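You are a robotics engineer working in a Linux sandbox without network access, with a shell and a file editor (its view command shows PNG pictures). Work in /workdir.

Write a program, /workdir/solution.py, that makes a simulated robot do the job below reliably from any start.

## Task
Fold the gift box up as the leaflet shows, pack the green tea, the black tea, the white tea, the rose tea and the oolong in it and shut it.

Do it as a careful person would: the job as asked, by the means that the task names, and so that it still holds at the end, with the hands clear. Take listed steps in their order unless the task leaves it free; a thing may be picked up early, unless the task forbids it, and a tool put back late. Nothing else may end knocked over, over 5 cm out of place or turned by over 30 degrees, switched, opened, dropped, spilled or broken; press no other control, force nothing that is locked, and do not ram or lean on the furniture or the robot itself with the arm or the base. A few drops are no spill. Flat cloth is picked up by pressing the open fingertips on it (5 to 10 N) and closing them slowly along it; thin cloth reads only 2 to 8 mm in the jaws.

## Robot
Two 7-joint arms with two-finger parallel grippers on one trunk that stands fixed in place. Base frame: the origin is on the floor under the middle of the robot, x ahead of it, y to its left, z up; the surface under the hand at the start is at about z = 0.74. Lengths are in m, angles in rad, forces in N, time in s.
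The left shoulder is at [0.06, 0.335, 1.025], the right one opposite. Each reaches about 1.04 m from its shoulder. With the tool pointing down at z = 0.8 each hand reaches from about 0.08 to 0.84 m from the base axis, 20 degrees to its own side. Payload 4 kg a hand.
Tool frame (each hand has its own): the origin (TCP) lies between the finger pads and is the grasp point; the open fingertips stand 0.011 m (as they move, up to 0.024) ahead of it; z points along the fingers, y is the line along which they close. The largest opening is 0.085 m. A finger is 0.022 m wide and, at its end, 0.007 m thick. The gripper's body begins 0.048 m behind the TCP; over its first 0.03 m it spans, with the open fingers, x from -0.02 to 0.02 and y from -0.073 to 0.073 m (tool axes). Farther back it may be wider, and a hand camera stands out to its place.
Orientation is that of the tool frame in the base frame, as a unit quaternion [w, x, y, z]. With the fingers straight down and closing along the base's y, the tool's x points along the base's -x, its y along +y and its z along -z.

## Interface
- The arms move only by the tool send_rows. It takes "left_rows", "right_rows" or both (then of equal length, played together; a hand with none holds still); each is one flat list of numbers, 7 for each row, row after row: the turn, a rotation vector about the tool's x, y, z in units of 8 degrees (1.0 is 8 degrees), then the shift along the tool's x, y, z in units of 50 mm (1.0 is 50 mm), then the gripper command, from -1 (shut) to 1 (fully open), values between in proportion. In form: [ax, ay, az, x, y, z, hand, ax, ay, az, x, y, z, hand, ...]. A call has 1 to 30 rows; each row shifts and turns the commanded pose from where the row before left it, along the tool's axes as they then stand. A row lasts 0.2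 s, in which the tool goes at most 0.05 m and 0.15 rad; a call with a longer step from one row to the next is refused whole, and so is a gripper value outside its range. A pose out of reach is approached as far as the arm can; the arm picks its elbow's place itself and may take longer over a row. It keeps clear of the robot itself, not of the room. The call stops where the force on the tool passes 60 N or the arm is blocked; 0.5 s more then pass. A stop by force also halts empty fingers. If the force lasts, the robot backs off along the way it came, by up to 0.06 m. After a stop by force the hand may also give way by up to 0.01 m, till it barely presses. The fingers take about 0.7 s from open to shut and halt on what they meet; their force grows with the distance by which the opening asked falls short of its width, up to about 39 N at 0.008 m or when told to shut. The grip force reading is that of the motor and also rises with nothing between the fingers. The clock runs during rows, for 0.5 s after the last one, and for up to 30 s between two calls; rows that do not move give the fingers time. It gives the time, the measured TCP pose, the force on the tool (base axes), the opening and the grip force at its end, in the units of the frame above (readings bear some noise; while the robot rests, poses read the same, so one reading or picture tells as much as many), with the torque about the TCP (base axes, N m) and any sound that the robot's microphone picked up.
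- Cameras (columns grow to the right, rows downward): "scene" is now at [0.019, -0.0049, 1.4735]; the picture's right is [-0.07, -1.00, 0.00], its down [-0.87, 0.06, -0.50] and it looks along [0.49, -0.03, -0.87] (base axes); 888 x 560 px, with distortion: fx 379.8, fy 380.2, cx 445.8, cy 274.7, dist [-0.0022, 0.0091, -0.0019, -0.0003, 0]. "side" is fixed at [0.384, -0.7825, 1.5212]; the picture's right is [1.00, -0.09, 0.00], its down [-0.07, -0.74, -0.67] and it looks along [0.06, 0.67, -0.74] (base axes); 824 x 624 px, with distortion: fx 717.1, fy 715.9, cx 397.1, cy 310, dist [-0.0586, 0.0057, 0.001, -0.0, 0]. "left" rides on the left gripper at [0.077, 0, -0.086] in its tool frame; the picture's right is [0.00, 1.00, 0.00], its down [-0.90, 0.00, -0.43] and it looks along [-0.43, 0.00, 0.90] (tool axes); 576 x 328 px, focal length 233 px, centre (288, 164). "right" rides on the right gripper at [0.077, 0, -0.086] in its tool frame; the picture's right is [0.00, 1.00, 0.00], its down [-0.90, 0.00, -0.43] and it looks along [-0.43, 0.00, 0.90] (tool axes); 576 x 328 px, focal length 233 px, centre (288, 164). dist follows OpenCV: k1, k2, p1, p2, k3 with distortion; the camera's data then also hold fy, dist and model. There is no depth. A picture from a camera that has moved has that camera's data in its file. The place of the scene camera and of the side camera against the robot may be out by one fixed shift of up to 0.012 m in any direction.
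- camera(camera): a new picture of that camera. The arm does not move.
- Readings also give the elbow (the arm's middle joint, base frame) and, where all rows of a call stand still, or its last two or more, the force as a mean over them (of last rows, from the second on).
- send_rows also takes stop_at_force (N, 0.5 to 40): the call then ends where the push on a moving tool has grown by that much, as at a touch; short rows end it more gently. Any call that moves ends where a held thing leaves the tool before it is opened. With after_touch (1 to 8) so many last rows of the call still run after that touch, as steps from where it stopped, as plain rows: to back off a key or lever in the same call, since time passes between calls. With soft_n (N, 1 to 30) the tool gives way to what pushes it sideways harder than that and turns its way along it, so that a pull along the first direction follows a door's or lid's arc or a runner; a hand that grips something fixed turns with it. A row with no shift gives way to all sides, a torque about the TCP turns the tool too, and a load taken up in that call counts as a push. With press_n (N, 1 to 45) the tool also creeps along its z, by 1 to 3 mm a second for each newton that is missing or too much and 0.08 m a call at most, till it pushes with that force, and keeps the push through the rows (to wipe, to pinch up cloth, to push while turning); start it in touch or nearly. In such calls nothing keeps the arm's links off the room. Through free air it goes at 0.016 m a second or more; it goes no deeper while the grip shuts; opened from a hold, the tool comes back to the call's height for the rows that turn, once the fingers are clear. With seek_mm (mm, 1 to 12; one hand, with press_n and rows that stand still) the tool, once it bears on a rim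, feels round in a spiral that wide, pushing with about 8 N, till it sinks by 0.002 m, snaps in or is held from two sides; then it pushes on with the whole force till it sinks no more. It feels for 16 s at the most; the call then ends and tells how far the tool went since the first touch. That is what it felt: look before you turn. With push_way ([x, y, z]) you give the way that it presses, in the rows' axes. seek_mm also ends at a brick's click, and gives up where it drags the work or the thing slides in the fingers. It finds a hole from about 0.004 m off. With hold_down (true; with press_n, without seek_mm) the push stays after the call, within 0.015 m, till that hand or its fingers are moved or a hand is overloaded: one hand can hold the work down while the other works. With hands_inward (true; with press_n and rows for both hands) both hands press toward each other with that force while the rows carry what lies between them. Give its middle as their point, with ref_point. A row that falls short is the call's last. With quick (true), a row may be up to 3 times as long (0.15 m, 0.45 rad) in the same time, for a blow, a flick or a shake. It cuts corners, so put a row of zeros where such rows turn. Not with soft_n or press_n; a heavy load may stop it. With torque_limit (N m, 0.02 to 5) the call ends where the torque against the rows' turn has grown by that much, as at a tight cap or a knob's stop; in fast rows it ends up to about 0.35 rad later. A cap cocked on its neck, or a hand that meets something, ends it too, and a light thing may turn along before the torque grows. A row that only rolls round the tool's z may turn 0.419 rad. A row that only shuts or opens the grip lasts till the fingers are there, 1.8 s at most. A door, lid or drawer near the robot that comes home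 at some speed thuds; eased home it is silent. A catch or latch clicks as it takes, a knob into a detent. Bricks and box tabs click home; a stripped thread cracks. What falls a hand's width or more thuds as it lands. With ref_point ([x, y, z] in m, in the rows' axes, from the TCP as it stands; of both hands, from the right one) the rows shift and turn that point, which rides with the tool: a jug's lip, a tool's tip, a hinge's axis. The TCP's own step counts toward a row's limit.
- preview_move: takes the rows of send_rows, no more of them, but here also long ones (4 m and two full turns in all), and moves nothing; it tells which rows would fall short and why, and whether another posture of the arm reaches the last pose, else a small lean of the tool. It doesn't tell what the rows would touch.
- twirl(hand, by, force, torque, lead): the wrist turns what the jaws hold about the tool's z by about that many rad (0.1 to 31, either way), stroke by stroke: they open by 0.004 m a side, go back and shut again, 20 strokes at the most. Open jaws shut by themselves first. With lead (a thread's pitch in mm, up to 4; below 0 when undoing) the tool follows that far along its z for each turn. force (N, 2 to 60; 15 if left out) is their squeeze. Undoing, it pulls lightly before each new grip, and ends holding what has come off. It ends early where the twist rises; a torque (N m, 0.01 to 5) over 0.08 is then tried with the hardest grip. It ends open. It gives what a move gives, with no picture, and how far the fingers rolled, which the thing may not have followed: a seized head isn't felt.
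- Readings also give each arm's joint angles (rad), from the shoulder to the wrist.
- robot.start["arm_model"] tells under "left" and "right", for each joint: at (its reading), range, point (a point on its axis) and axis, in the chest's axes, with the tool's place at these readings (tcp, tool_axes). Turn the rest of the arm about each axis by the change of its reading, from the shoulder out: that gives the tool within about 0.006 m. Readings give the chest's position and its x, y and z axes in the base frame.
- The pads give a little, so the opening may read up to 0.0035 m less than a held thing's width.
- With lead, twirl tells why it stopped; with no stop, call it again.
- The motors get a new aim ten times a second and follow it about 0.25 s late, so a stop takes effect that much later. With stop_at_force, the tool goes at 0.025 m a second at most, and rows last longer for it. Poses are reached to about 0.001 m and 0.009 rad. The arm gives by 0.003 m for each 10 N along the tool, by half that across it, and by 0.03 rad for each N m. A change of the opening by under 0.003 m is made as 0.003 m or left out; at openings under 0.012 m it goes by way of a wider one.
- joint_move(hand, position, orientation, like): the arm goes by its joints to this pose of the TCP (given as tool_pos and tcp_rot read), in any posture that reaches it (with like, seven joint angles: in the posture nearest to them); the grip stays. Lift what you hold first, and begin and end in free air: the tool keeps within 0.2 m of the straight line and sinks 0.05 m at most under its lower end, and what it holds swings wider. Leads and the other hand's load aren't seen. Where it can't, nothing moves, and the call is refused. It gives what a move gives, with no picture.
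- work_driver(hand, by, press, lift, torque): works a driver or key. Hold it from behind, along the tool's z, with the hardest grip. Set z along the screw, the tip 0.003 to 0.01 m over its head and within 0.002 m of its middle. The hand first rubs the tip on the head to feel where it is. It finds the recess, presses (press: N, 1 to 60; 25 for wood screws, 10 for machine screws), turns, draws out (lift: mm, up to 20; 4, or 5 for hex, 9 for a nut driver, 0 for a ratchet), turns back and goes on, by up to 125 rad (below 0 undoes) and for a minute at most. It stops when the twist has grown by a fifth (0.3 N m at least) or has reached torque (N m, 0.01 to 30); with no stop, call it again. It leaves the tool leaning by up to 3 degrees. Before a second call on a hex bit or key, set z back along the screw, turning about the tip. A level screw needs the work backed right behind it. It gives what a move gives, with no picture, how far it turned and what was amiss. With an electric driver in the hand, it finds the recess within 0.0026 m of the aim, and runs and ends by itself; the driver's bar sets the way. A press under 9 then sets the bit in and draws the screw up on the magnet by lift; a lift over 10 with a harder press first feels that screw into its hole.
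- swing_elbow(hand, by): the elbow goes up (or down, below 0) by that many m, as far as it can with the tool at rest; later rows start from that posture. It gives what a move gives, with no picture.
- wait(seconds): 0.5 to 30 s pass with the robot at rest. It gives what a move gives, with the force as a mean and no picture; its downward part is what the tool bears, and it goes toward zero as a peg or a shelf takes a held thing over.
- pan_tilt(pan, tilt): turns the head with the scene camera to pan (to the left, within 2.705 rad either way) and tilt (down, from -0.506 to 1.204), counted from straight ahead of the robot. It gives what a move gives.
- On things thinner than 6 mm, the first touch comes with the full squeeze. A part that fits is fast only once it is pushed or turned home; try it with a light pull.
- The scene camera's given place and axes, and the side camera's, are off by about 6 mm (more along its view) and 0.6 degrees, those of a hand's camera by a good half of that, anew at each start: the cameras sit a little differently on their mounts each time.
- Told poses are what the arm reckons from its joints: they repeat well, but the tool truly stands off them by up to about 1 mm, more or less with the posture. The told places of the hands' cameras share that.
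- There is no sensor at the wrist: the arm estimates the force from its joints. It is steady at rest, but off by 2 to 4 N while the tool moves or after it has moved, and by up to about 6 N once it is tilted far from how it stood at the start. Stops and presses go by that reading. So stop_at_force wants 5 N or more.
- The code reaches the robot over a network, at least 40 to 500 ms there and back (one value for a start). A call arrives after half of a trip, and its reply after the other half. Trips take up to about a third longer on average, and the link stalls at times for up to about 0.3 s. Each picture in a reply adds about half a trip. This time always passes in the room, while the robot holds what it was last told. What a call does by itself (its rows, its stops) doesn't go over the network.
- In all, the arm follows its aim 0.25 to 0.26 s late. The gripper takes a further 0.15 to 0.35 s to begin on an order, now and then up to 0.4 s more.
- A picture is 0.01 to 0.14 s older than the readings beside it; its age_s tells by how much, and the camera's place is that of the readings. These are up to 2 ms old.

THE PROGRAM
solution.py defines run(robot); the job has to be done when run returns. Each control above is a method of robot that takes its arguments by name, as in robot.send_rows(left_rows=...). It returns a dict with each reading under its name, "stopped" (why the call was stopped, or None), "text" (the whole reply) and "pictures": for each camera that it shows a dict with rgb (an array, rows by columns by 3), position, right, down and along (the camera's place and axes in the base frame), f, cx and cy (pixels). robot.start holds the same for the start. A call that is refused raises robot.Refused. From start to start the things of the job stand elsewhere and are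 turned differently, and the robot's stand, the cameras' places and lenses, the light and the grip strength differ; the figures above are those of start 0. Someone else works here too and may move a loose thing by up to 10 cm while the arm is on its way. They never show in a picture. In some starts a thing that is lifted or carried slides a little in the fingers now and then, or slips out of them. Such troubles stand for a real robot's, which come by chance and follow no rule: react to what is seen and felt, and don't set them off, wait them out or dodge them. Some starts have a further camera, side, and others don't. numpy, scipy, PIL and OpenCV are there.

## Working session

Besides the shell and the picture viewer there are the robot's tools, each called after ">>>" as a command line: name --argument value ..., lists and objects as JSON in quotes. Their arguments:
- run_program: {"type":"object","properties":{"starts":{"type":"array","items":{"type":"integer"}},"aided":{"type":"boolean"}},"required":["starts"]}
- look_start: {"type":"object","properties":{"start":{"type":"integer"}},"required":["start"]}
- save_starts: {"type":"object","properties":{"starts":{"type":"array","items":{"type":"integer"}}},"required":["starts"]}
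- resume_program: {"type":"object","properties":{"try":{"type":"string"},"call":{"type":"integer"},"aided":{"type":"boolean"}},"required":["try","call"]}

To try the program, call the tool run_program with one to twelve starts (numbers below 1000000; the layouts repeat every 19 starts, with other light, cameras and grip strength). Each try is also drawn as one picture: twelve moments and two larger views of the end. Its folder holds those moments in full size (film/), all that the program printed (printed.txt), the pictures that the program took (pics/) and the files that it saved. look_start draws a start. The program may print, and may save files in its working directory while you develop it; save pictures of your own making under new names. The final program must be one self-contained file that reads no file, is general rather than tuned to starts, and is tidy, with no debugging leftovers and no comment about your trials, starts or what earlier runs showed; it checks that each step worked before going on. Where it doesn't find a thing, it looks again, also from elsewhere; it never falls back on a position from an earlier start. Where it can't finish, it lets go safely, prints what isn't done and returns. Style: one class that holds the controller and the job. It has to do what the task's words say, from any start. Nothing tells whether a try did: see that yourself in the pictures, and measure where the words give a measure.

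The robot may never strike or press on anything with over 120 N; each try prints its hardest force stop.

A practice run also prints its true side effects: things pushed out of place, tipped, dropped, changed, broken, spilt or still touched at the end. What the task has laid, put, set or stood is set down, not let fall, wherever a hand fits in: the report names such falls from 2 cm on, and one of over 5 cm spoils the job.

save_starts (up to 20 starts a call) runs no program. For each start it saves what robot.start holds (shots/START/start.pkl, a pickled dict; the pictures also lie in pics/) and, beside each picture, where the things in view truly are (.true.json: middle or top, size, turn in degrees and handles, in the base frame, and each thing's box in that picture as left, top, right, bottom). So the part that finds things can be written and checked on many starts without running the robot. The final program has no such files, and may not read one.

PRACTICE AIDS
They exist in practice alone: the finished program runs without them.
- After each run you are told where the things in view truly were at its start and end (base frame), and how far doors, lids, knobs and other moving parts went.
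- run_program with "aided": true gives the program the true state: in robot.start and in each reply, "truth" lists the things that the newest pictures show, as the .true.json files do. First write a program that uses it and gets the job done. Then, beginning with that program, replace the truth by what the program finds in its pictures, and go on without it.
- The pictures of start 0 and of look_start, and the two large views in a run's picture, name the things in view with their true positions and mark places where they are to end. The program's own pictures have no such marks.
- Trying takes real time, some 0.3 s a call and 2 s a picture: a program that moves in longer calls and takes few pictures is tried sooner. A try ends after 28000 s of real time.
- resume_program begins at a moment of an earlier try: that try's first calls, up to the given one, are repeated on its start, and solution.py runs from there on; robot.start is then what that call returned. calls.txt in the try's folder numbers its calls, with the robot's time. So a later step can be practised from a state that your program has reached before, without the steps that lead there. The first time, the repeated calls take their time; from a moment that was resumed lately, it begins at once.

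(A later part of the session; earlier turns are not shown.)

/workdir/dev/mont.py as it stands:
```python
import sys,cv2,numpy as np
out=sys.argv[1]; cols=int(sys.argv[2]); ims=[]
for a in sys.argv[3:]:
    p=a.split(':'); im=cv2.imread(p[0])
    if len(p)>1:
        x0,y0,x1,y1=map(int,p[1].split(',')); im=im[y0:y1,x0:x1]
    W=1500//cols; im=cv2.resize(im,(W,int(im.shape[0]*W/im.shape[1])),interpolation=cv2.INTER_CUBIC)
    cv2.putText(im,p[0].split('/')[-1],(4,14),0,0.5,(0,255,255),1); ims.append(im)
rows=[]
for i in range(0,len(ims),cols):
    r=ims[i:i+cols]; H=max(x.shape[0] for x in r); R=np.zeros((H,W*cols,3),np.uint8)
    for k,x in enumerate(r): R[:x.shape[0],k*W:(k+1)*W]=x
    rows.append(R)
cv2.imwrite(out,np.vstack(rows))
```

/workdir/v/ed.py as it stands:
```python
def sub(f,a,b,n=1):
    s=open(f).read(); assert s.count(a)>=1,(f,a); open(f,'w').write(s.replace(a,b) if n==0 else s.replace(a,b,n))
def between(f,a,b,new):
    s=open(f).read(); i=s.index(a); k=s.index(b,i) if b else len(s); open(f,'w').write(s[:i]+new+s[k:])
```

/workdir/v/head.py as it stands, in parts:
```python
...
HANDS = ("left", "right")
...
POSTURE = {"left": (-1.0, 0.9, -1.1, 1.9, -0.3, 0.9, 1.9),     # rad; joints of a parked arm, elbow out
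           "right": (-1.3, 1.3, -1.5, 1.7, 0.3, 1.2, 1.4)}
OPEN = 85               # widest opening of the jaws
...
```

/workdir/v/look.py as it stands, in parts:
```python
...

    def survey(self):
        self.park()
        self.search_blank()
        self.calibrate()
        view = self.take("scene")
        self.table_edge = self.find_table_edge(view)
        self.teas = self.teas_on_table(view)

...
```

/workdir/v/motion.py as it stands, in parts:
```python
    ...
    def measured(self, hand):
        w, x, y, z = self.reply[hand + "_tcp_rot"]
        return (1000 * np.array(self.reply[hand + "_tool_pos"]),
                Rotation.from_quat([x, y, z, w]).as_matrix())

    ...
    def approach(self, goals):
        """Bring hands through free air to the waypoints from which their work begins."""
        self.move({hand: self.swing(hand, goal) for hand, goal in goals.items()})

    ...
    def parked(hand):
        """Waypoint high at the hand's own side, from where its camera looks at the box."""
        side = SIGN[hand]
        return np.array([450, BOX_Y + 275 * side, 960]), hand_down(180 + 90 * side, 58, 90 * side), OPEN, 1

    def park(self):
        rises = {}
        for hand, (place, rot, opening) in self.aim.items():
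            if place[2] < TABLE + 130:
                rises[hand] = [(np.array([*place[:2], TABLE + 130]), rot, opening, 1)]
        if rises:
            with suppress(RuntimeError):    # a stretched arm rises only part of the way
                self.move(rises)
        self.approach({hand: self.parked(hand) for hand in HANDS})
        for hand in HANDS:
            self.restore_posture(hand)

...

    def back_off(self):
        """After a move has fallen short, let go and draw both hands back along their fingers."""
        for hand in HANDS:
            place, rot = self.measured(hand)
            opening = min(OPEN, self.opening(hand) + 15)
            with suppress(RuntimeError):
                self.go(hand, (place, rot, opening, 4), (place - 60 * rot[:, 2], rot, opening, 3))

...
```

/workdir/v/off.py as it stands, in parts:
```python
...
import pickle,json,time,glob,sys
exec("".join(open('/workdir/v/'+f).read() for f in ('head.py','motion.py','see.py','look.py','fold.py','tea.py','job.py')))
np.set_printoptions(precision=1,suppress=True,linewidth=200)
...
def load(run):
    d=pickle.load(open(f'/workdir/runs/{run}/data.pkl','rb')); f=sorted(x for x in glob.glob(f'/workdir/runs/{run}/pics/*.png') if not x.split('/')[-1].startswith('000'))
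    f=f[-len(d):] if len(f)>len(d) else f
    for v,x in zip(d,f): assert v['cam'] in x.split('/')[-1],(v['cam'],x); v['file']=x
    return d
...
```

>>> run_program --starts '[24,25,26,27,28,31]'

```text
start 24: the program ran to its end; ended at 777 s after 417 calls; force stops 0; side effects: none; picture: runs/087_start24/film.png
truly, at the start (base frame, m): gift box middle [0.409, -0.12, 0.741], turned -89.0 degrees; green tea middle [0.479, 0.141, 0.748], turned -113.0 degrees; gift box inside top [0.41, -0.12, 0.743], turned -89.0 degrees; black tea middle [0.392, 0.184, 0.748], turned -13.0 degrees; white tea middle [0.311, 0.141, 0.748], turned -151.0 degrees; rose tea middle [0.297, -0.299, 0.748], turned -27.0 degrees; oolong middle [0.457, -0.391, 0.748], turned -77.0 degrees; gift box left side middle [0.407, -0.007, 0.741], turned to 0.0 degrees (shut 90.0, open 0.0); gift box left back ear middle [0.51, -0.006, 0.741], turned to 0.0 degrees (shut 90.0, open 0.0); gift box left front ear middle [0.302, -0.009, 0.741], turned to -0.0 degrees (shut 90.0, open 0.0); gift box right back ear middle [0.512, -0.232, 0.741], turned to 0.0 degrees (shut 90.0, open 0.0); gift box left lid wing middle [0.611, -0.014, 0.741], turned to 0.0 degrees (shut 90.0, open 0.0); gift box right side middle [0.41, -0.233, 0.741], turned to 0.0 degrees (shut 90.0, open 0.0); gift box back wall middle [0.512, -0.119, 0.741], turned to -0.0 degrees (shut 90.0, open 0.0); gift box right lid wing middle [0.614, -0.221, 0.741], turned to 0.0 degrees (shut 90.0, open 0.0); gift box lid middle [0.61, -0.118, 0.741], turned to 0.0 degrees (shut 90.0, open 0.0)
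truly, at the end (base frame, m): gift box middle [0.421, -0.055, 0.741], turned -90.0 degrees; green tea middle [0.427, -0.056, 0.751], turned -90.0 degrees; gift box inside top [0.422, -0.055, 0.743], turned -90.0 degrees; black tea middle [0.459, -0.001, 0.751], turned -1.0 degrees; white tea middle [0.395, 0.001, 0.751], turned 179.0 degrees; rose tea middle [0.457, -0.109, 0.751], turned 1.0 degrees; oolong middle [0.394, -0.108, 0.751], turned -90.0 degrees; gift box left lid wing middle [0.425, 0.033, 0.769], turned to 87.5 degrees (shut 90.0, open 0.0); gift box right lid wing middle [0.425, -0.142, 0.769], turned to 89.8 degrees (shut 90.0, open 0.0); gift box left side middle [0.421, 0.037, 0.763], turned to 89.6 degrees (shut 90.0, open 0.0); gift box right side middle [0.421, -0.147, 0.763], turned to 89.6 degrees (shut 90.0, open 0.0); gift box left back ear middle [0.499, 0.012, 0.763], turned to 89.3 degrees (shut 90.0, open 0.0); gift box right back ear middle [0.499, -0.122, 0.763], turned to 89.3 degrees (shut 90.0, open 0.0); gift box left front ear middle [0.342, 0.009, 0.763], turned to 89.5 degrees (shut 90.0, open 0.0); gift box right front ear middle [0.342, -0.12, 0.763], turned to 89.5 degrees (shut 90.0, open 0.0); gift box lid middle [0.428, -0.055, 0.785], turned to 92.4 degrees (shut 90.0, open 0.0)
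truly, parts that move: gift box left side turns from 90 (shut) to 0 (open) degrees: 0 at the start, 0 to 152.3 on the way, 89.6 at the end; gift box left back ear turns from 90 (shut) to 0 (open) degrees: 0 at the start, -50.3 to 163.1 on the way, 89.3 at the end; gift box left front ear turns from 90 (shut) to 0 (open) degrees: -0 at the start, -50.4 to 165.2 on the way, 89.5 at the end; gift box right back ear turns from 90 (shut) to 0 (open) degrees: 0 at the start, -45.7 to 162.2 on the way, 89.3 at the end; gift box left lid wing turns from 90 (shut) to 0 (open) degrees: 0 at the start, 0 to 152.8 on the way, 87.5 at the end; gift box right side turns from 90 (shut) to 0 (open) degrees: 0 at the start, 0 to 151.1 on the way, 89.6 at the end; gift box back wall turns from 90 (shut) to 0 (open) degrees: -0 at the start, -0.1 to 90.6 on the way, 87 at the end; gift box right lid wing turns from 90 (shut) to 0 (open) degrees: 0 at the start, 0 to 156.9 on the way, 89.8 at the end
pack the white tea: the white tea is no longer there
The box is folded, packed and shut.

start 25: the program ran to its end; ended at 701 s after 397 calls; force stops 0; side effects: none; picture: runs/087_start25/film.png
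truly, at the start (base frame, m): gift box middle [0.498, -0.086, 0.741], turned -138.0 degrees; green tea middle [0.342, 0.153, 0.748], turned -107.0 degrees; gift box inside top [0.499, -0.087, 0.743], turned -138.0 degrees; black tea middle [0.624, 0.229, 0.748], turned 102.0 degrees; white tea middle [0.396, 0.31, 0.748], turned 66.0 degrees; rose tea middle [0.32, -0.185, 0.748], turned 165.0 degrees; oolong middle [0.421, -0.323, 0.748], turned 7.0 degrees; gift box left front ear middle [0.51, 0.068, 0.741], turned to -0.0 degrees (shut 90.0, open 0.0); gift box left side middle [0.581, -0.01, 0.741], turned to 0.0 degrees (shut 90.0, open 0.0); gift box inner wall middle [0.395, 0.027, 0.741], turned to 0.0 degrees (shut 90.0, open 0.0); gift box wall top middle [0.411, 0.009, 0.741], turned to -0.0 degrees (shut 90.0, open 0.0); gift box right side middle [0.414, -0.162, 0.741], turned to 0.0 degrees (shut 90.0, open 0.0); gift box front wall middle [0.428, -0.009, 0.741], turned to -0.0 degrees (shut 90.0, open 0.0); gift box right back ear middle [0.483, -0.238, 0.741], turned to 0.0 degrees (shut 90.0, open 0.0); gift box right front ear middle [0.343, -0.084, 0.741], turned to -0.0 degrees (shut 90.0, open 0.0); gift box back wall middle [0.567, -0.162, 0.741], turned to -0.0 degrees (shut 90.0, open 0.0)
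truly, at the end (base frame, m): gift box middle [0.421, -0.053, 0.741], turned -90.0 degrees; green tea middle [0.427, -0.052, 0.751], turned -89.0 degrees; gift box inside top [0.423, -0.053, 0.743], turned -90.0 degrees; black tea middle [0.458, 0.0, 0.751], turned 90.0 degrees; white tea middle [0.395, 0.002, 0.751], turned 91.0 degrees; rose tea middle [0.458, -0.107, 0.751], turned -180.0 degrees; oolong middle [0.395, -0.106, 0.751], turned 0.0 degrees; gift box left lid wing middle [0.425, 0.035, 0.769], turned to 87.3 degrees (shut 90.0, open 0.0); gift box left side middle [0.421, 0.039, 0.763], turned to 89.1 degrees (shut 90.0, open 0.0); gift box right lid wing middle [0.425, -0.14, 0.769], turned to 89.4 degrees (shut 90.0, open 0.0); gift box right side middle [0.421, -0.145, 0.763], turned to 89.1 degrees (shut 90.0, open 0.0); gift box left back ear middle [0.5, 0.015, 0.763], turned to 89.3 degrees (shut 90.0, open 0.0); gift box right back ear middle [0.5, -0.12, 0.763], turned to 89.3 degrees (shut 90.0, open 0.0); gift box left front ear middle [0.343, 0.012, 0.763], turned to 89.5 degrees (shut 90.0, open 0.0); gift box right front ear middle [0.343, -0.118, 0.763], turned to 89.5 degrees (shut 90.0, open 0.0); gift box lid middle [0.428, -0.053, 0.785], turned to 92.4 degrees (shut 90.0, open 0.0)
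truly, parts that move: gift box left front ear turns from 90 (shut) to 0 (open) degrees: -0 at the start, -39.1 to 165.7 on the way, 89.5 at the end; gift box left side turns from 90 (shut) to 0 (open) degrees: 0 at the start, 0 to 149.4 on the way, 89.1 at the end; gift box inner wall turns from 90 (shut) to 0 (open) degrees: 0 at the start, -0.1 to 108.9 on the way, 89.9 at the end; gift box wall top turns from 90 (shut) to 0 (open) degrees: -0 at the start, -0 to 98.4 on the way, 89.2 at the end; gift box right side turns from 90 (shut) to 0 (open) degrees: 0 at the start, 0 to 152.4 on the way, 89.1 at the end; gift box front wall turns from 90 (shut) to 0 (open) degrees: -0 at the start, -0 to 90.7 on the way, 89.3 at the end; gift box right back ear turns from 90 (shut) to 0 (open) degrees: 0 at the start, -50.8 to 164.7 on the way, 89.3 at the end; gift box right front ear turns from 90 (shut) to 0 (open) degrees: -0 at the start, -50.8 to 171.3 on the way, 89.5 at the end
The box is folded, packed and shut.

start 26: the program ran to its end; ended at 7 s after 3 calls; force stops 0; side effects: none; picture: runs/087_start26/film.png
truly, at the start (base frame, m): gift box middle [0.453, 0.01, 0.741], turned -64.0 degrees; green tea middle [0.583, 0.365, 0.748], turned -164.0 degrees; gift box inside top [0.455, 0.011, 0.743], turned -64.0 degrees; black tea middle [0.432, 0.233, 0.748], turned 55.0 degrees; white tea middle [0.533, 0.251, 0.748], turned -22.0 degrees; rose tea middle [0.566, -0.332, 0.748], turned 157.0 degrees; oolong middle [0.658, -0.124, 0.748], turned -130.0 degrees; gift box left lid wing middle [0.592, 0.192, 0.741], turned to 0.0 degrees (shut 90.0, open 0.0); gift box left back ear middle [0.496, 0.157, 0.741], turned to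 0.0 degrees (shut 90.0, open 0.0); gift box right front ear middle [0.407, -0.137, 0.741], turned to -0.0 degrees (shut 90.0, open 0.0); gift box right side middle [0.502, -0.092, 0.741], turned to 0.0 degrees (shut 90.0, open 0.0); gift box front wall middle [0.36, -0.035, 0.741], turned to -0.0 degrees (shut 90.0, open 0.0); gift box wall top middle [0.338, -0.045, 0.741], turned to -0.0 degrees (shut 90.0, open 0.0); gift box inner wall middle [0.316, -0.056, 0.741], turned to -0.0 degrees (shut 90.0, open 0.0); gift box lid middle [0.634, 0.098, 0.741], turned to 0.0 degrees (shut 90.0, open 0.0); gift box left side middle [0.404, 0.112, 0.741], turned to 0.0 degrees (shut 90.0, open 0.0)
truly, at the end (base frame, m): gift box middle [0.453, 0.01, 0.741], turned -64.0 degrees; green tea middle [0.583, 0.365, 0.748], turned -164.0 degrees; gift box inside top [0.455, 0.011, 0.743], turned -64.0 degrees; black tea middle [0.432, 0.233, 0.748], turned 55.0 degrees; white tea middle [0.533, 0.251, 0.748], turned -22.0 degrees; rose tea middle [0.566, -0.332, 0.748], turned 157.0 degrees; oolong middle [0.658, -0.124, 0.748], turned -130.0 degrees; gift box left back ear middle [0.496, 0.157, 0.741], turned to 0.0 degrees (shut 90.0, open 0.0); gift box left lid wing middle [0.592, 0.192, 0.741], turned to 0.0 degrees (shut 90.0, open 0.0); gift box left side middle [0.404, 0.112, 0.741], turned to 0.0 degrees (shut 90.0, open 0.0); gift box back wall middle [0.546, 0.055, 0.741], turned to -0.0 degrees (shut 90.0, open 0.0); gift box lid middle [0.634, 0.098, 0.741], turned to 0.0 degrees (shut 90.0, open 0.0); gift box right front ear middle [0.407, -0.137, 0.741], turned to -0.0 degrees (shut 90.0, open 0.0); gift box left front ear middle [0.309, 0.066, 0.741],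 turned to -0.0 degrees (shut 90.0, open 0.0); gift box lid flap middle [0.719, 0.138, 0.741], turned to 0.0 degrees (shut 90.0, open 0.0); gift box right side middle [0.502, -0.092, 0.741], turned to 0.0 degrees (shut 90.0, open 0.0)
truly, parts that move: gift box left lid wing turns from 90 (shut) to 0 (open) degrees: 0 at the start, 0 to 0 on the way, 0 at the end; gift box left back ear turns from 90 (shut) to 0 (open) degrees: 0 at the start, 0 to 0 on the way, 0 at the end; gift box right front ear turns from 90 (shut) to 0 (open) degrees: -0 at the start, -0 to -0 on the way, -0 at the end; gift box right side turns from 90 (shut) to 0 (open) degrees: 0 at the start, 0 to 0 on the way, 0 at the end; gift box front wall turns from 90 (shut) to 0 (open) degrees: -0 at the start, -0 to -0 on the way, -0 at the end; gift box wall top turns from 90 (shut) to 0 (open) degrees: -0 at the start, -0 to -0 on the way, -0 at the end; gift box inner wall turns from 90 (shut) to 0 (open) degrees: -0 at the start, -0 to -0 on the way, -0 at the end; gift box lid turns from 90 (shut) to 0 (open) degrees: 0 at the start, 0 to 0 on the way, 0 at the end
Stopped: a pose is out of reach. Not done: laying the blank out, folding the tray, folding the lid, packing the teas, shutting the box.

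start 27: the program ran to its end; ended at 712 s after 420 calls; force stops 0; side effects: none; picture: runs/087_start27/film.png
truly, at the start (base frame, m): gift box middle [0.355, 0.021, 0.741], turned -96.0 degrees; green tea middle [0.353, 0.386, 0.748], turned 90.0 degrees; gift box inside top [0.357, 0.021, 0.743], turned -96.0 degrees; black tea middle [0.516, 0.228, 0.748], turned -21.0 degrees; white tea middle [0.408, 0.212, 0.748], turned 135.0 degrees; rose tea middle [0.289, -0.293, 0.748], turned -51.0 degrees; oolong middle [0.39, -0.188, 0.748], turned 128.0 degrees; gift box right back ear middle [0.445, -0.102, 0.741], turned to 0.0 degrees (shut 90.0, open 0.0); gift box right lid wing middle [0.546, -0.104, 0.741], turned to 0.0 degrees (shut 90.0, open 0.0); gift box back wall middle [0.458, 0.01, 0.741], turned to -0.0 degrees (shut 90.0, open 0.0); gift box right side middle [0.343, -0.091, 0.741], turned to 0.0 degrees (shut 90.0, open 0.0); gift box lid middle [0.555, -0.001, 0.741], turned to 0.0 degrees (shut 90.0, open 0.0); gift box left back ear middle [0.47, 0.122, 0.741], turned to 0.0 degrees (shut 90.0, open 0.0); gift box lid flap middle [0.648, -0.012, 0.741], turned to 0.0 degrees (shut 90.0, open 0.0); gift box left side middle [0.368, 0.134, 0.741], turned to 0.0 degrees (shut 90.0, open 0.0); gift box right front ear middle [0.238, -0.079, 0.741], turned to -0.0 degrees (shut 90.0, open 0.0)
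truly, at the end (base frame, m): gift box middle [0.417, -0.056, 0.741], turned -90.0 degrees; green tea middle [0.421, -0.057, 0.751], turned 89.0 degrees; gift box inside top [0.418, -0.056, 0.743], turned -90.0 degrees; black tea middle [0.453, -0.005, 0.751], turned -1.0 degrees; white tea middle [0.389, -0.003, 0.751], turned -180.0 degrees; rose tea middle [0.453, -0.109, 0.751], turned -1.0 degrees; oolong middle [0.388, -0.109, 0.751], turned 90.0 degrees; gift box right lid wing middle [0.421, -0.143, 0.768], turned to 89.4 degrees (shut 90.0, open 0.0); gift box right side middle [0.416, -0.148, 0.763], turned to 89.1 degrees (shut 90.0, open 0.0); gift box left lid wing middle [0.421, 0.031, 0.768], turned to 87.7 degrees (shut 90.0, open 0.0); gift box left side middle [0.417, 0.036, 0.763], turned to 89.1 degrees (shut 90.0, open 0.0); gift box right back ear middle [0.495, -0.124, 0.763], turned to 89.4 degrees (shut 90.0, open 0.0); gift box left back ear middle [0.495, 0.011, 0.763], turned to 89.4 degrees (shut 90.0, open 0.0); gift box right front ear middle [0.338, -0.121, 0.763], turned to 89.5 degrees (shut 90.0, open 0.0); gift box left front ear middle [0.338, 0.009, 0.763], turned to 89.5 degrees (shut 90.0, open 0.0); gift box lid middle [0.424, -0.056, 0.785], turned to 92.8 degrees (shut 90.0, open 0.0)
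truly, parts that move: gift box right back ear turns from 90 (shut) to 0 (open) degrees: 0 at the start, -56.4 to 162.1 on the way, 89.4 at the end; gift box right lid wing turns from 90 (shut) to 0 (open) degrees: 0 at the start, 0 to 156.7 on the way, 89.4 at the end; gift box back wall turns from 90 (shut) to 0 (open) degrees: -0 at the start, -0.1 to 90.6 on the way, 87 at the end; gift box right side turns from 90 (shut) to 0 (open) degrees: 0 at the start, 0 to 154 on the way, 89.1 at the end; gift box lid turns from 90 (shut) to 0 (open) degrees: 0 at the start, -0.1 to 92.8 on the way, 92.8 at the end; gift box left back ear turns from 90 (shut) to 0 (open) degrees: 0 at the start, -33.7 to 163.3 on the way, 89.4 at the end; gift box lid flap turns from 90 (shut) to 0 (open) degrees: 0 at the start, 0 to 111.4 on the way, 86.6 at the end; gift box left side turns from 90 (shut) to 0 (open) degrees: 0 at the start, 0 to 148.1 on the way, 89.1 at the end
slide the blank into place: the oolong is no longer there
pack the oolong: stopped in row 10 (right hand): the held thing left the tool; the commanded pose is now the measured one
The box is folded, packed and shut.

start 28: the program ran to its end; ended at 714 s after 406 calls; force stops 0; side effects: none; picture: runs/087_start28/film.png
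truly, at the start (base frame, m): gift box middle [0.619, 0.017, 0.741], turned -13.0 degrees; green tea middle [0.391, 0.313, 0.748], turned 127.0 degrees; gift box inside top [0.619, 0.019, 0.743], turned -13.0 degrees; black tea middle [0.362, 0.109, 0.748], turned 55.0 degrees; white tea middle [0.357, 0.188, 0.748], turned 77.0 degrees; rose tea middle [0.565, -0.356, 0.748], turned 156.0 degrees; oolong middle [0.394, -0.329, 0.748], turned -4.0 degrees; gift box left lid wing middle [0.564, 0.239, 0.741], turned to 0.0 degrees (shut 90.0, open 0.0); gift box left back ear middle [0.532, 0.142, 0.741], turned to 0.0 degrees (shut 90.0, open 0.0); gift box lid middle [0.664, 0.213, 0.741], turned to 0.0 degrees (shut 90.0, open 0.0); gift box back wall middle [0.642, 0.118, 0.741], turned to -0.0 degrees (shut 90.0, open 0.0); gift box left side middle [0.509, 0.043, 0.741], turned to 0.0 degrees (shut 90.0, open 0.0); gift box lid flap middle [0.685, 0.304, 0.741], turned to 0.0 degrees (shut 90.0, open 0.0); gift box left front ear middle [0.485, -0.06, 0.741], turned to -0.0 degrees (shut 90.0, open 0.0); gift box inner wall middle [0.585, -0.132, 0.741], turned to 0.0 degrees (shut 90.0, open 0.0); gift box wall top middle [0.59, -0.108, 0.741], turned to -0.0 degrees (shut 90.0, open 0.0)
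truly, at the end (base frame, m): gift box middle [0.417, -0.055, 0.741], turned -90.0 degrees; green tea middle [0.421, -0.057, 0.751], turned 90.0 degrees; gift box inside top [0.419, -0.055, 0.743], turned -90.0 degrees; black tea middle [0.452, -0.002, 0.751], turned 90.0 degrees; white tea middle [0.388, -0.001, 0.751], turned 90.0 degrees; rose tea middle [0.453, -0.108, 0.751], turned 180.0 degrees; oolong middle [0.39, -0.108, 0.751], turned 0.0 degrees; gift box left lid wing middle [0.421, 0.032, 0.769], turned to 88.7 degrees (shut 90.0, open 0.0); gift box right lid wing middle [0.421, -0.143, 0.769], turned to 89.4 degrees (shut 90.0, open 0.0); gift box left side middle [0.417, 0.036, 0.763], turned to 89.1 degrees (shut 90.0, open 0.0); gift box right side middle [0.417, -0.147, 0.763], turned to 89.1 degrees (shut 90.0, open 0.0); gift box left back ear middle [0.495, 0.012, 0.763], turned to 90.7 degrees (shut 90.0, open 0.0); gift box right back ear middle [0.495, -0.123, 0.763], turned to 90.7 degrees (shut 90.0, open 0.0); gift box left front ear middle [0.339, 0.009, 0.763], turned to 89.5 degrees (shut 90.0, open 0.0); gift box right front ear middle [0.339, -0.12, 0.763], turned to 89.5 degrees (shut 90.0, open 0.0); gift box lid middle [0.424, -0.055, 0.785], turned to 92.3 degrees (shut 90.0, open 0.0)
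truly, parts that move: gift box left lid wing turns from 90 (shut) to 0 (open) degrees: 0 at the start, 0 to 154.9 on the way, 88.7 at the end; gift box left back ear turns from 90 (shut) to 0 (open) degrees: 0 at the start, -28.4 to 166.7 on the way, 90.7 at the end; gift box lid turns from 90 (shut) to 0 (open) degrees: 0 at the start, -0.1 to 92.3 on the way, 92.3 at the end; gift box back wall turns from 90 (shut) to 0 (open) degrees: -0 at the start, -0.1 to 90.6 on the way, 87.2 at the end; gift box left side turns from 90 (shut) to 0 (open) degrees: 0 at the start, -0.1 to 146.8 on the way, 89.1 at the end; gift box lid flap turns from 90 (shut) to 0 (open) degrees: 0 at the start, 0 to 113.2 on the way, 87.1 at the end; gift box left front ear turns from 90 (shut) to 0 (open) degrees: -0 at the start, -28.5 to 162.1 on the way, 89.5 at the end; gift box inner wall turns from 90 (shut) to 0 (open) degrees: 0 at the start, -0.1 to 109.4 on the way, 89.8 at the end
The box is folded, packed and shut.

start 31: the program ran to its end; ended at 802 s after 451 calls; force stops 0; side effects: none; picture: runs/087_start31/film.png
truly, at the start (base frame, m): gift box middle [0.471, -0.014, 0.741], turned -84.0 degrees; green tea middle [0.501, 0.21, 0.748], turned 169.0 degrees; gift box inside top [0.473, -0.013, 0.743], turned -84.0 degrees; black tea middle [0.41, 0.303, 0.748], turned -75.0 degrees; white tea middle [0.583, 0.335, 0.748], turned 116.0 degrees; rose tea middle [0.588, -0.208, 0.748], turned -134.0 degrees; oolong middle [0.476, -0.318, 0.748], turned -174.0 degrees; gift box right front ear middle [0.378, -0.137, 0.741], turned to -0.0 degrees (shut 90.0, open 0.0); gift box right side middle [0.482, -0.126, 0.741], turned to 0.0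 degrees (shut 90.0, open 0.0); gift box left side middle [0.46, 0.099, 0.741], turned to 0.0 degrees (shut 90.0, open 0.0); gift box left front ear middle [0.355, 0.088, 0.741], turned to -0.0 degrees (shut 90.0, open 0.0); gift box front wall middle [0.368, -0.024, 0.741], turned to -0.0 degrees (shut 90.0, open 0.0); gift box right back ear middle [0.585, -0.116, 0.741], turned to 0.0 degrees (shut 90.0, open 0.0); gift box wall top middle [0.344, -0.026, 0.741], turned to -0.0 degrees (shut 90.0, open 0.0); gift box inner wall middle [0.319, -0.029, 0.741], turned to -0.0 degrees (shut 90.0, open 0.0); gift box left back ear middle [0.562, 0.109, 0.741], turned to 0.0 degrees (shut 90.0, open 0.0)
truly, at the end (base frame, m): gift box middle [0.418, -0.054, 0.741], turned -90.0 degrees; green tea middle [0.424, -0.055, 0.751], turned -179.0 degrees; gift box inside top [0.42, -0.054, 0.743], turned -90.0 degrees; black tea middle [0.456, -0.001, 0.751], turned -90.0 degrees; white tea middle [0.39, 0.0, 0.751], turned 90.0 degrees; rose tea middle [0.456, -0.105, 0.751], turned 0.0 degrees; oolong middle [0.393, -0.107, 0.751], turned -180.0 degrees; gift box left lid wing middle [0.423, 0.033, 0.769], turned to 88.8 degrees (shut 90.0, open 0.0); gift box right lid wing middle [0.423, -0.142, 0.769], turned to 88.4 degrees (shut 90.0, open 0.0); gift box left side middle [0.418, 0.037, 0.763], turned to 89.1 degrees (shut 90.0, open 0.0); gift box right side middle [0.419, -0.146, 0.763], turned to 89.1 degrees (shut 90.0, open 0.0); gift box left back ear middle [0.497, 0.013, 0.763], turned to 89.3 degrees (shut 90.0, open 0.0); gift box right back ear middle [0.497, -0.122, 0.763], turned to 89.3 degrees (shut 90.0, open 0.0); gift box left front ear middle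 [0.34, 0.01, 0.763], turned to 89.5 degrees (shut 90.0, open 0.0); gift box right front ear middle [0.34, -0.119, 0.763], turned to 89.5 degrees (shut 90.0, open 0.0); gift box lid middle [0.426, -0.054, 0.785], turned to 92.5 degrees (shut 90.0, open 0.0)
truly, parts that move: gift box right front ear turns from 90 (shut) to 0 (open) degrees: -0 at the start, -53 to 172 on the way, 89.5 at the end; gift box right side turns from 90 (shut) to 0 (open) degrees: 0 at the start, 0 to 153 on the way, 89.1 at the end; gift box left side turns from 90 (shut) to 0 (open) degrees: 0 at the start, 0 to 146.8 on the way, 89.1 at the end; gift box left front ear turns from 90 (shut) to 0 (open) degrees: -0 at the start, -28.5 to 168.5 on the way, 89.5 at the end; gift box front wall turns from 90 (shut) to 0 (open) degrees: -0 at the start, -0 to 90.6 on the way, 89.3 at the end; gift box right back ear turns from 90 (shut) to 0 (open) degrees: 0 at the start, -53 to 164.2 on the way, 89.3 at the end; gift box wall top turns from 90 (shut) to 0 (open) degrees: -0 at the start, -0.3 to 97.8 on the way, 89.4 at the end; gift box inner wall turns from 90 (shut) to 0 (open) degrees: -0 at the start, -0.9 to 108.7 on the way, 89.6 at the end
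pack the white tea: the white tea is no longer there
pack the white tea: the white tea is no longer there
pack the white tea: the white tea is no longer there
pack the white tea: the white tea is no longer there
The box is folded, packed and shut.
```

```bash
cd /workdir; cut -c1-600 runs/087_start26/calls.txt; ls runs/087_start26/pics; ls shots | sort -n | tr '\n' ' '; grep -n "camera\|" runs/087_start31/calls.txt | sed -n 290,400p | cut -c1-110
```

```text
1 2.8 s send_rows
2 4.7 s send_rows
3 7.0 s send_rows
000_left.json
000_left.png
000_right.json
000_right.png
000_scene.json
000_scene.png
000_side.json
000_side.png
0 1 2 3 4 5 6 7 8 9 10 11 12 13 14 15 16 17 18 290:290 525.1 s send_rows
291:291 526.8 s send_rows
292:292 529.6 s send_rows
293:293 530.4 s send_rows
294:294 532.9 s send_rows
295:295 533.1 s camera
296:296 533.3 s camera
297:297 533.5 s camera
298:298 537.4 s send_rows
299:299 538.7 s send_rows
300:300 538.9 s camera
301:301 540.4 s send_rows
302:302 540.5 s camera
303:303 542.3 s send_rows
304:304 544.5 s send_rows
305:305 548.2 s send_rows
306:306 549.9 s send_rows
307:307 553.1 s send_rows
308:308 554.0 s send_rows
309:309 556.2 s send_rows
310:310 556.4 s camera
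311:311 556.6 s camera
312:312 556.8 s camera
313:313 560.9 s send_rows
314:314 561.1 s camera
315:315 561.3 s camera
316:316 566.6 s send_rows
317:317 566.8 s camera
318:318 567.0 s camera
319:319 572.2 s send_rows
320:320 575.4 s send_rows
321:321 576.6 s send_rows
322:322 576.8 s camera
323:323 578.3 s send_rows
324:324 578.5 s camera
325:325 580.1 s send_rows
326:326 582.4 s send_rows
327:327 582.5 s camera
328:328 582.7 s camera
329:329 583.0 s camera
330:330 587.2 s send_rows
331:331 587.3 s camera
332:332 587.5 s camera
333:333 593.4 s send_rows
334:334 593.6 s camera
335:335 593.8 s camera
336:336 599.5 s send_rows
337:337 603.3 s send_rows
338:338 604.5 s send_rows
339:339 604.7 s camera
340:340 606.0 s send_rows
341:341 609.1 s send_rows
342:342 609.2 s camera
343:343 609.5 s camera
344:344 609.7 s camera
345:345 614.5 s send_rows
346:346 614.6 s camera
347:347 614.9 s camera
348:348 620.5 s send_rows
349:349 620.7 s camera
350:350 620.9 s camera
351:351 626.5 s send_rows
352:352 629.7 s send_rows
353:353 631.7 s send_rows
354:354 631.8 s camera
355:355 633.1 s send_rows
356:356 636.3 s send_rows
357:357 636.4 s camera
358:358 636.6 s camera
359:359 636.9 s camera
360:360 641.2 s send_rows
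361:361 641.4 s camera
362:362 641.5 s camera
363:363 647.4 s send_rows
364:364 647.6 s camera
365:365 647.8 s camera
366:366 652.8 s send_rows
367:367 656.0 s send_rows
368:368 658.0 s send_rows
369:369 658.2 s camera
370:370 660.2 s send_rows
371:371 663.4 s send_rows
372:372 663.6 s camera
373:373 663.8 s camera
374:374 664.0 s camera
375:375 668.2 s send_rows
376:376 668.5 s camera
377:377 668.7 s camera
378:378 674.8 s send_rows
379:379 674.9 s camera
380:380 675.1 s camera
381:381 680.9 s send_rows
382:382 684.1 s send_rows
383:383 685.4 s send_rows
384:384 685.5 s camera
385:385 687.0 s send_rows
386:386 687.2 s camera
387:387 688.9 s send_rows
388:388 691.2 s send_rows
389:389 696.4 s send_rows
390:390 698.1 s send_rows
391:391 701.1 s send_rows
392:392 702.1 s send_rows
393:393 705.2 s send_rows
394:394 705.3 s camera
395:395 705.6 s camera
396:396 705.8 s camera
397:397 712.7 s send_rows
398:398 714.0 s send_rows
399:399 714.1 s camera
400:400 715.8 s send_rows
```

View /workdir/runs/087_start26/film.png

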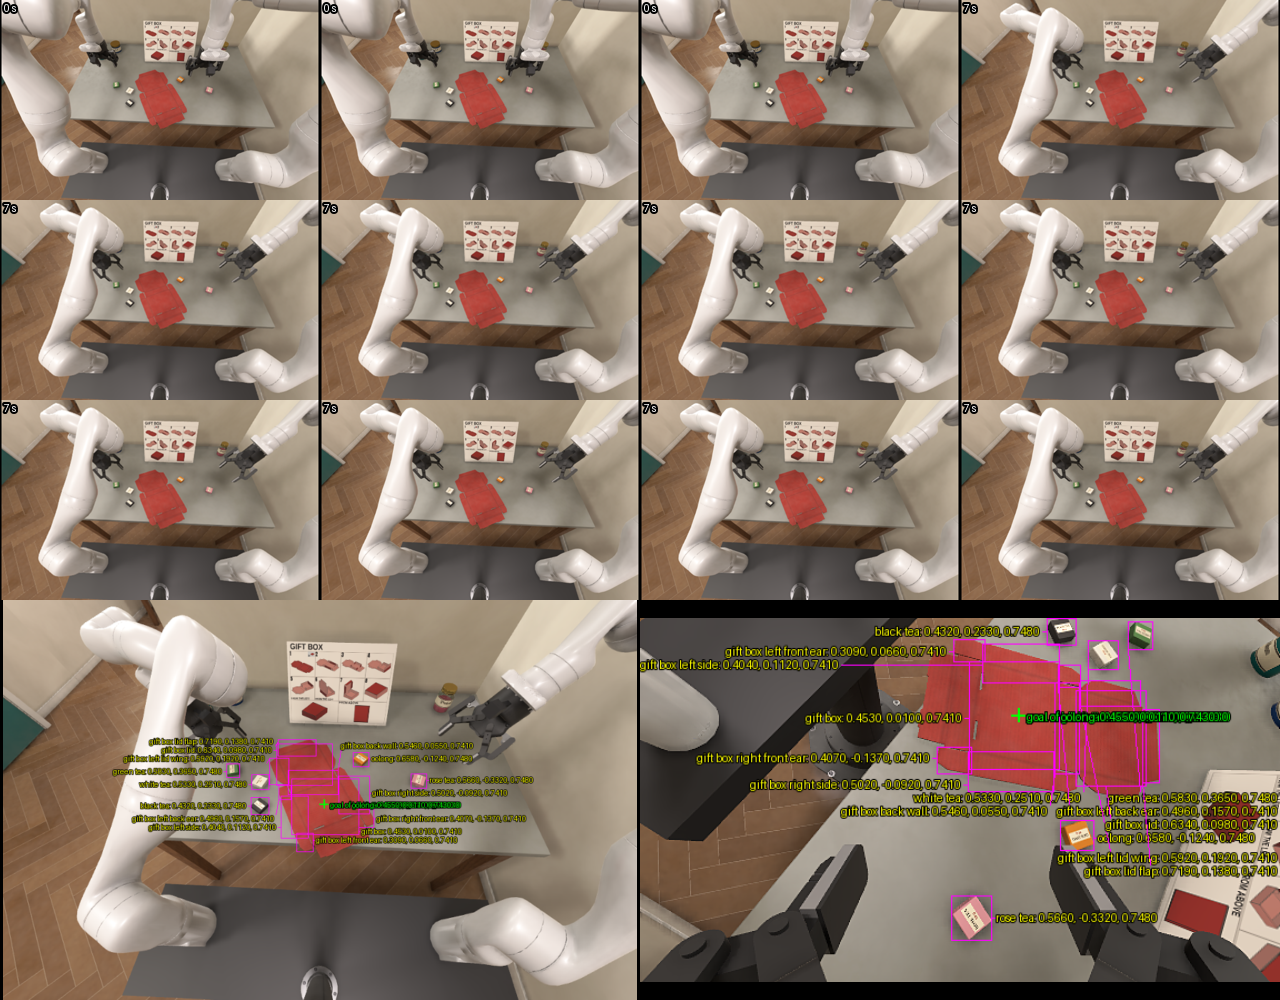

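>>> save_starts --starts '[26]'

```text
shots/26: start.pkl, pics/000_scene.true.json, pics/000_right.true.json, pics/000_left.true.json, pics/000_side.true.json
```

```bash
cd /workdir; python3 - <<'EOF'
import pickle,numpy as np
np.set_printoptions(precision=2,suppress=True,linewidth=200)
for s in list(range(19))+[26]:
    d=pickle.load(open(f'shots/{s}/start.pkl','rb'))
    print(s,*(f"{np.array(d[h+'_tool_pos'])} {np.array(d[h+'_joint angles'])}" for h in ('left','right')))
print([ (j['range']) for j in d['arm_model']['left']['joints']] if 'joints' in d['arm_model']['left'] else d['arm_model']['left'])
EOF
grep -h JOINTS runs/079_start3*/log.txt | sort | uniq -c | sort -rn | head -20
```

```text
0 [0.51 0.17 1.02] [-0.04  0.5  -0.6   1.38  0.29  1.34  2.57] [ 0.56 -0.29  0.98] [-0.49  0.74 -1.09  1.4   0.65  1.39  2.54]
1 [0.45 0.31 1.07] [-0.34  0.23 -0.5   1.56  0.11  1.38  2.96] [ 0.44 -0.14  1.06] [-0.04  0.36 -0.72  1.46  0.24  1.41  2.45]
2 [0.46 0.29 1.06] [-0.69  0.46 -1.2   1.54  0.43  1.44  2.61] [ 0.51 -0.2   1.03] [-0.24  0.52 -0.87  1.4   0.4   1.4   2.51]
3 [0.44 0.14 1.08] [-0.15  0.39 -0.92  1.41  0.3   1.49  2.4 ] [ 0.46 -0.28  1.02] [-0.72  0.69 -1.47  1.61  0.68  1.48  2.34]
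4 [0.49 0.23 1.04] [-0.07  0.38 -0.45  1.44  0.16  1.36  2.76] [ 0.51 -0.19  0.98] [-0.18  0.58 -0.8   1.49  0.43  1.25  2.47]
5 [0.53 0.12 1.01] [ 0.09  0.59 -0.6   1.27  0.33  1.37  2.48] [ 0.51 -0.3   1.  ] [-0.55  0.56 -1.    1.52  0.48  1.33  2.65]
6 [0.51 0.19 1.01] [-0.23  0.57 -0.9   1.43  0.45  1.35  2.46] [ 0.5  -0.21  1.  ] [-0.27  0.55 -0.87  1.49  0.43  1.3   2.49]
7 [0.48 0.26 1.02] [-0.31  0.38 -0.69  1.57  0.25  1.28  2.73] [ 0.52 -0.16  0.97] [-0.08  0.6  -0.74  1.44  0.41  1.26  2.44]
8 [0.44 0.31 1.06] [-0.86  0.56 -1.47  1.58  0.56  1.5   2.52] [ 0.51 -0.18  1.04] [-0.18  0.53 -0.83  1.34  0.39  1.44  2.51]
9 [0.43 0.16 1.08] [-0.07  0.29 -0.67  1.46  0.18  1.45  2.54] [ 0.51 -0.2   1.01] [-0.25  0.54 -0.87  1.44  0.41  1.35  2.49]
10 [0.47 0.27 1.01] [-0.65  0.58 -1.26  1.62  0.56  1.36  2.46] [ 0.42 -0.18  1.08] [-0.37  0.34 -1.05  1.52  0.3   1.45  2.45]
11 [0.49 0.24 1.04] [-0.22  0.37 -0.6   1.48  0.21  1.36  2.75] [ 0.47 -0.27  1.05] [-0.64  0.6  -1.37  1.49  0.59  1.52  2.42]
12 [0.41 0.2  1.08] [ 0.01  0.18 -0.4   1.57  0.07  1.41  2.72] [ 0.52 -0.15  1.03] [-0.04  0.55 -0.71  1.31  0.35  1.41  2.5 ]
13 [0.51 0.19 0.98] [-0.18  0.56 -0.78  1.5   0.4   1.25  2.49] [ 0.49 -0.23  0.98] [-0.41  0.58 -1.01  1.59  0.51  1.26  2.45]
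14 [0.44 0.14 1.06] [ 0.15  0.31 -0.43  1.46  0.13  1.4   2.55] [ 0.49 -0.24  1.03] [-0.46  0.55 -1.1   1.49  0.49  1.41  2.48]
15 [0.54 0.36 1.03] [ 0.49  0.53  0.94  1.38 -0.43  1.44 -2.7 ] [ 0.45 -0.1   1.05] [ 0.18  0.41 -0.54  1.41  0.21  1.39  2.42]
16 [0.47 0.27 1.  ] [-0.61  0.58 -1.22  1.62  0.56  1.34  2.45] [ 0.45 -0.08  1.06] [ 0.33  0.4  -0.37  1.33  0.14  1.44  2.45]
17 [0.55 0.3  0.99] [-0.39  0.6  -0.78  1.38  0.42  1.33  2.73] [ 0.52 -0.17  1.01] [-0.08  0.55 -0.71  1.38  0.36  1.34  2.5 ]
18 [0.44 0.14 1.07] [-0.06  0.36 -0.76  1.44  0.25  1.44  2.44] [ 0.55 -0.3   0.99] [-0.52  0.69 -1.05  1.4   0.6   1.39  2.6 ]
26 [0.54 0.33 0.99] [ 0.52  0.52  0.82  1.49 -0.38  1.31 -2.81] [ 0.43 -0.17  1.06] [-0.15  0.32 -0.77  1.54  0.22  1.38  2.5 ]
{'at': [0.51732, 0.51452, 0.82065, 1.48632, -0.38153, 1.30586, -2.80387], 'range': [[-3.05433, 3.05433], [-2.19911, 2.19911], [-3.05433, 3.05433], [0.03491, 2.53073], [-3.05433, 3.05433], [-2.04204, 2.04204], [-3.05433, 3.05433]], 'point': [[0.06, 0.33, -0.1284], [0.0627, 0.3347, 0.0], [0.1558, 0.289, 0.1831], [0.2471, 0.232, 0.364], [0.4383, 0.293, 0.3073], [0.5348, 0.3268, 0.2797], [0.535, 0.3268, 0.1123]], 'axis': [[0.0, 0.0, -1.0], [0.4946, 0.8691, 0.0], [0.4277, -0.2434, 0.8706], [-0.2163, 0.9075, 0.36], [0.9106, 0.3205, -0.2608], [-0.3319, 0.9433, 0.0006], [0.0008, 0.0009, -1.0]], 'slides': [False, False, False, False, False, False, False], 'tcp': [0.5352, 0.3269, -0.0298], 'tool_axes': [[-1.0, -0.0006, -0.0008], [-0.0006, 1.0, 0.0009], [0.0008, 0.0009, -1.0]]}
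      5 JOINTS [-1.0, 0.9, -1.1, 1.9, -0.3, 0.9, 1.9] [-1.3, 1.4, -1.6, 1.7, 0.4, 1.2, 1.3]
      2 JOINTS [-1.1, 1.2, -1.5, 1.9, 0.2, 0.9, 1.3] [-1.3, 1.4, -1.7, 1.7, 0.5, 1.2, 1.2]
      2 JOINTS [-1.1, 1.0, -1.2, 1.9, -0.2, 0.9, 1.8] [-1.3, 1.4, -1.7, 1.7, 0.5, 1.2, 1.3]
      2 JOINTS [-1.1, 0.9, -1.2, 1.9, -0.2, 0.9, 1.8] [-1.3, 1.4, -1.7, 1.7, 0.5, 1.2, 1.3]
      2 JOINTS [-0.9, 0.7, -0.8, 1.9, -0.6, 1.0, 2.2] [-1.2, 0.9, -1.0, 1.7, -0.2, 1.2, 1.9]
      2 JOINTS [-0.9, 0.7, -0.8, 1.9, -0.6, 1.0, 2.2] [-1.1, 0.8, -0.8, 1.7, -0.4, 1.2, 2.1]
      2 JOINTS [-0.8, 0.7, -0.7, 1.9, -0.7, 1.0, 2.2] [-1.1, 0.8, -0.8, 1.7, -0.4, 1.2, 2.1]
      1 JOINTS [-1.1, 1.2, -1.5, 1.9, 0.2, 0.9, 1.3] [-1.3, 1.3, -1.6, 1.7, 0.4, 1.2, 1.4]
      1 JOINTS [-1.1, 1.1, -1.3, 1.9, -0.0, 0.8, 1.6] [-1.3, 1.3, -1.6, 1.7, 0.4, 1.2, 1.4]
      1 JOINTS [-1.1, 1.0, -1.3, 1.9, -0.0, 0.8, 1.6] [-1.3, 1.3, -1.6, 1.7, 0.4, 1.2, 1.4]
      1 JOINTS [-1.1, 1.0, -1.2, 1.9, -0.2, 0.9, 1.8] [-1.3, 1.3, -1.6, 1.7, 0.4, 1.2, 1.4]
      1 JOINTS [-1.1, 1.0, -1.2, 1.9, -0.1, 0.9, 1.7] [-1.3, 1.5, -1.7, 1.7, 0.5, 1.3, 1.2]
      1 JOINTS [-1.1, 1.0, -1.2, 1.9, -0.1, 0.9, 1.7] [-1.3, 1.4, -1.7, 1.7, 0.4, 1.2, 1.3]
      1 JOINTS [-1.1, 1.0, -1.2, 1.9, -0.1, 0.9, 1.7] [-1.3, 1.3, -1.6, 1.7, 0.3, 1.2, 1.4]
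      1 JOINTS [-1.0, 0.9, -1.1, 1.9, -0.3, 0.9, 1.9] [-1.3, 1.4, -1.7, 1.7, 0.5, 1.2, 1.3]
      1 JOINTS [-1.0, 0.9, -1.1, 1.9, -0.3, 0.9, 1.9] [-1.3, 1.4, -1.6, 1.7, 0.4, 1.2, 1.4]
      1 JOINTS [-1.0, 0.9, -1.1, 1.9, -0.3, 0.9, 1.9] [-1.3, 1.3, -1.6, 1.7, 0.4, 1.2, 1.4]
      1 JOINTS [-1.0, 0.9, -1.1, 1.9, -0.3, 0.9, 1.9] [-1.3, 1.3, -1.6, 1.7, 0.3, 1.2, 1.4]
      1 JOINTS [-1.0, 0.8, -1.0, 1.9, -0.4, 0.9, 2.0] [-1.3, 1.4, -1.6, 1.7, 0.4, 1.2, 1.3]
      1 JOINTS [-1.0, 0.8, -1.0, 1.9, -0.4, 0.9, 2.0] [-1.3, 1.3, -1.6, 1.7, 0.3, 1.2, 1.4]
```

```bash
cd /workdir/v; python3 - <<'EOF'
from ed import *
between('motion.py','''        self.approach({hand: self.parked(hand) for hand in HANDS})''','''    def back_off''','''        with suppress(RuntimeError):        # a twisted arm gets there only by its joints
            self.approach({hand: self.parked(hand) for hand in HANDS})
        for hand in HANDS:
            if self.is_twisted(hand) or dist(self.aim[hand][0], self.parked(hand)[0]) > 10:
                self.park_by_joints(hand)

    def is_twisted(self, hand):
        """Whether a free arm has its elbow inward or its wrist flipped over."""
        return np.abs(np.subtract(self.reply[hand + "_joint angles"], POSTURE[hand])).max() > 1.8

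    def park_by_joints(self, hand):
        place, rot, _, _ = self.parked(hand)
        x, y, z, w = Rotation.from_matrix(rot).as_quat().tolist()
        with suppress(self.robot.Refused):
            self.reply = self.robot.joint_move(hand=hand, position=(place / 1000).tolist(),
                                               orientation=[w, x, y, z], like=list(POSTURE[hand]))
            self.aim[hand] = (*self.measured(hand), OPEN)

''')
sub('look.py','''    def survey(self):
        self.park()
''','''    def survey(self):
        for hand in filter(self.is_twisted, HANDS):
            self.park_by_joints(hand)
        self.park()
''')
EOF
cd ..; ls runs/087_start31/pics/*.png | tail -62 | head -48 | xargs -n1 basename | tr '\n' ' '
```

```text
337_left.png 339_left.png 347_scene.png 348_left.png 349_right.png 351_left.png 352_scene.png 354_right.png 355_scene.png 359_left.png 361_left.png 364_scene.png 365_left.png 366_right.png 368_left.png 369_scene.png 371_right.png 372_scene.png 376_right.png 379_scene.png 380_left.png 381_right.png 383_left.png 384_scene.png 386_right.png 387_scene.png 391_right.png 394_scene.png 395_left.png 396_right.png 398_left.png 399_scene.png 401_right.png 402_scene.png 406_right.png 409_scene.png 410_left.png 411_right.png 413_left.png 414_scene.png 416_right.png 417_scene.png 421_left.png 423_left.png 431_scene.png 432_left.png 433_right.png 436_right.png 
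```

```bash
cd /workdir; P=runs/087_start31/pics; python3 dev/mont.py /tmp/m.png 3 $P/347_scene.png:200,150,776,478 $P/351_left.png $P/354_right.png $P/359_left.png $P/361_left.png $P/364_scene.png:200,150,776,478 $P/368_left.png $P/376_right.png $P/391_right.png $P/406_right.png $P/413_left.png $P/421_left.png
```

```text
(no output)
```

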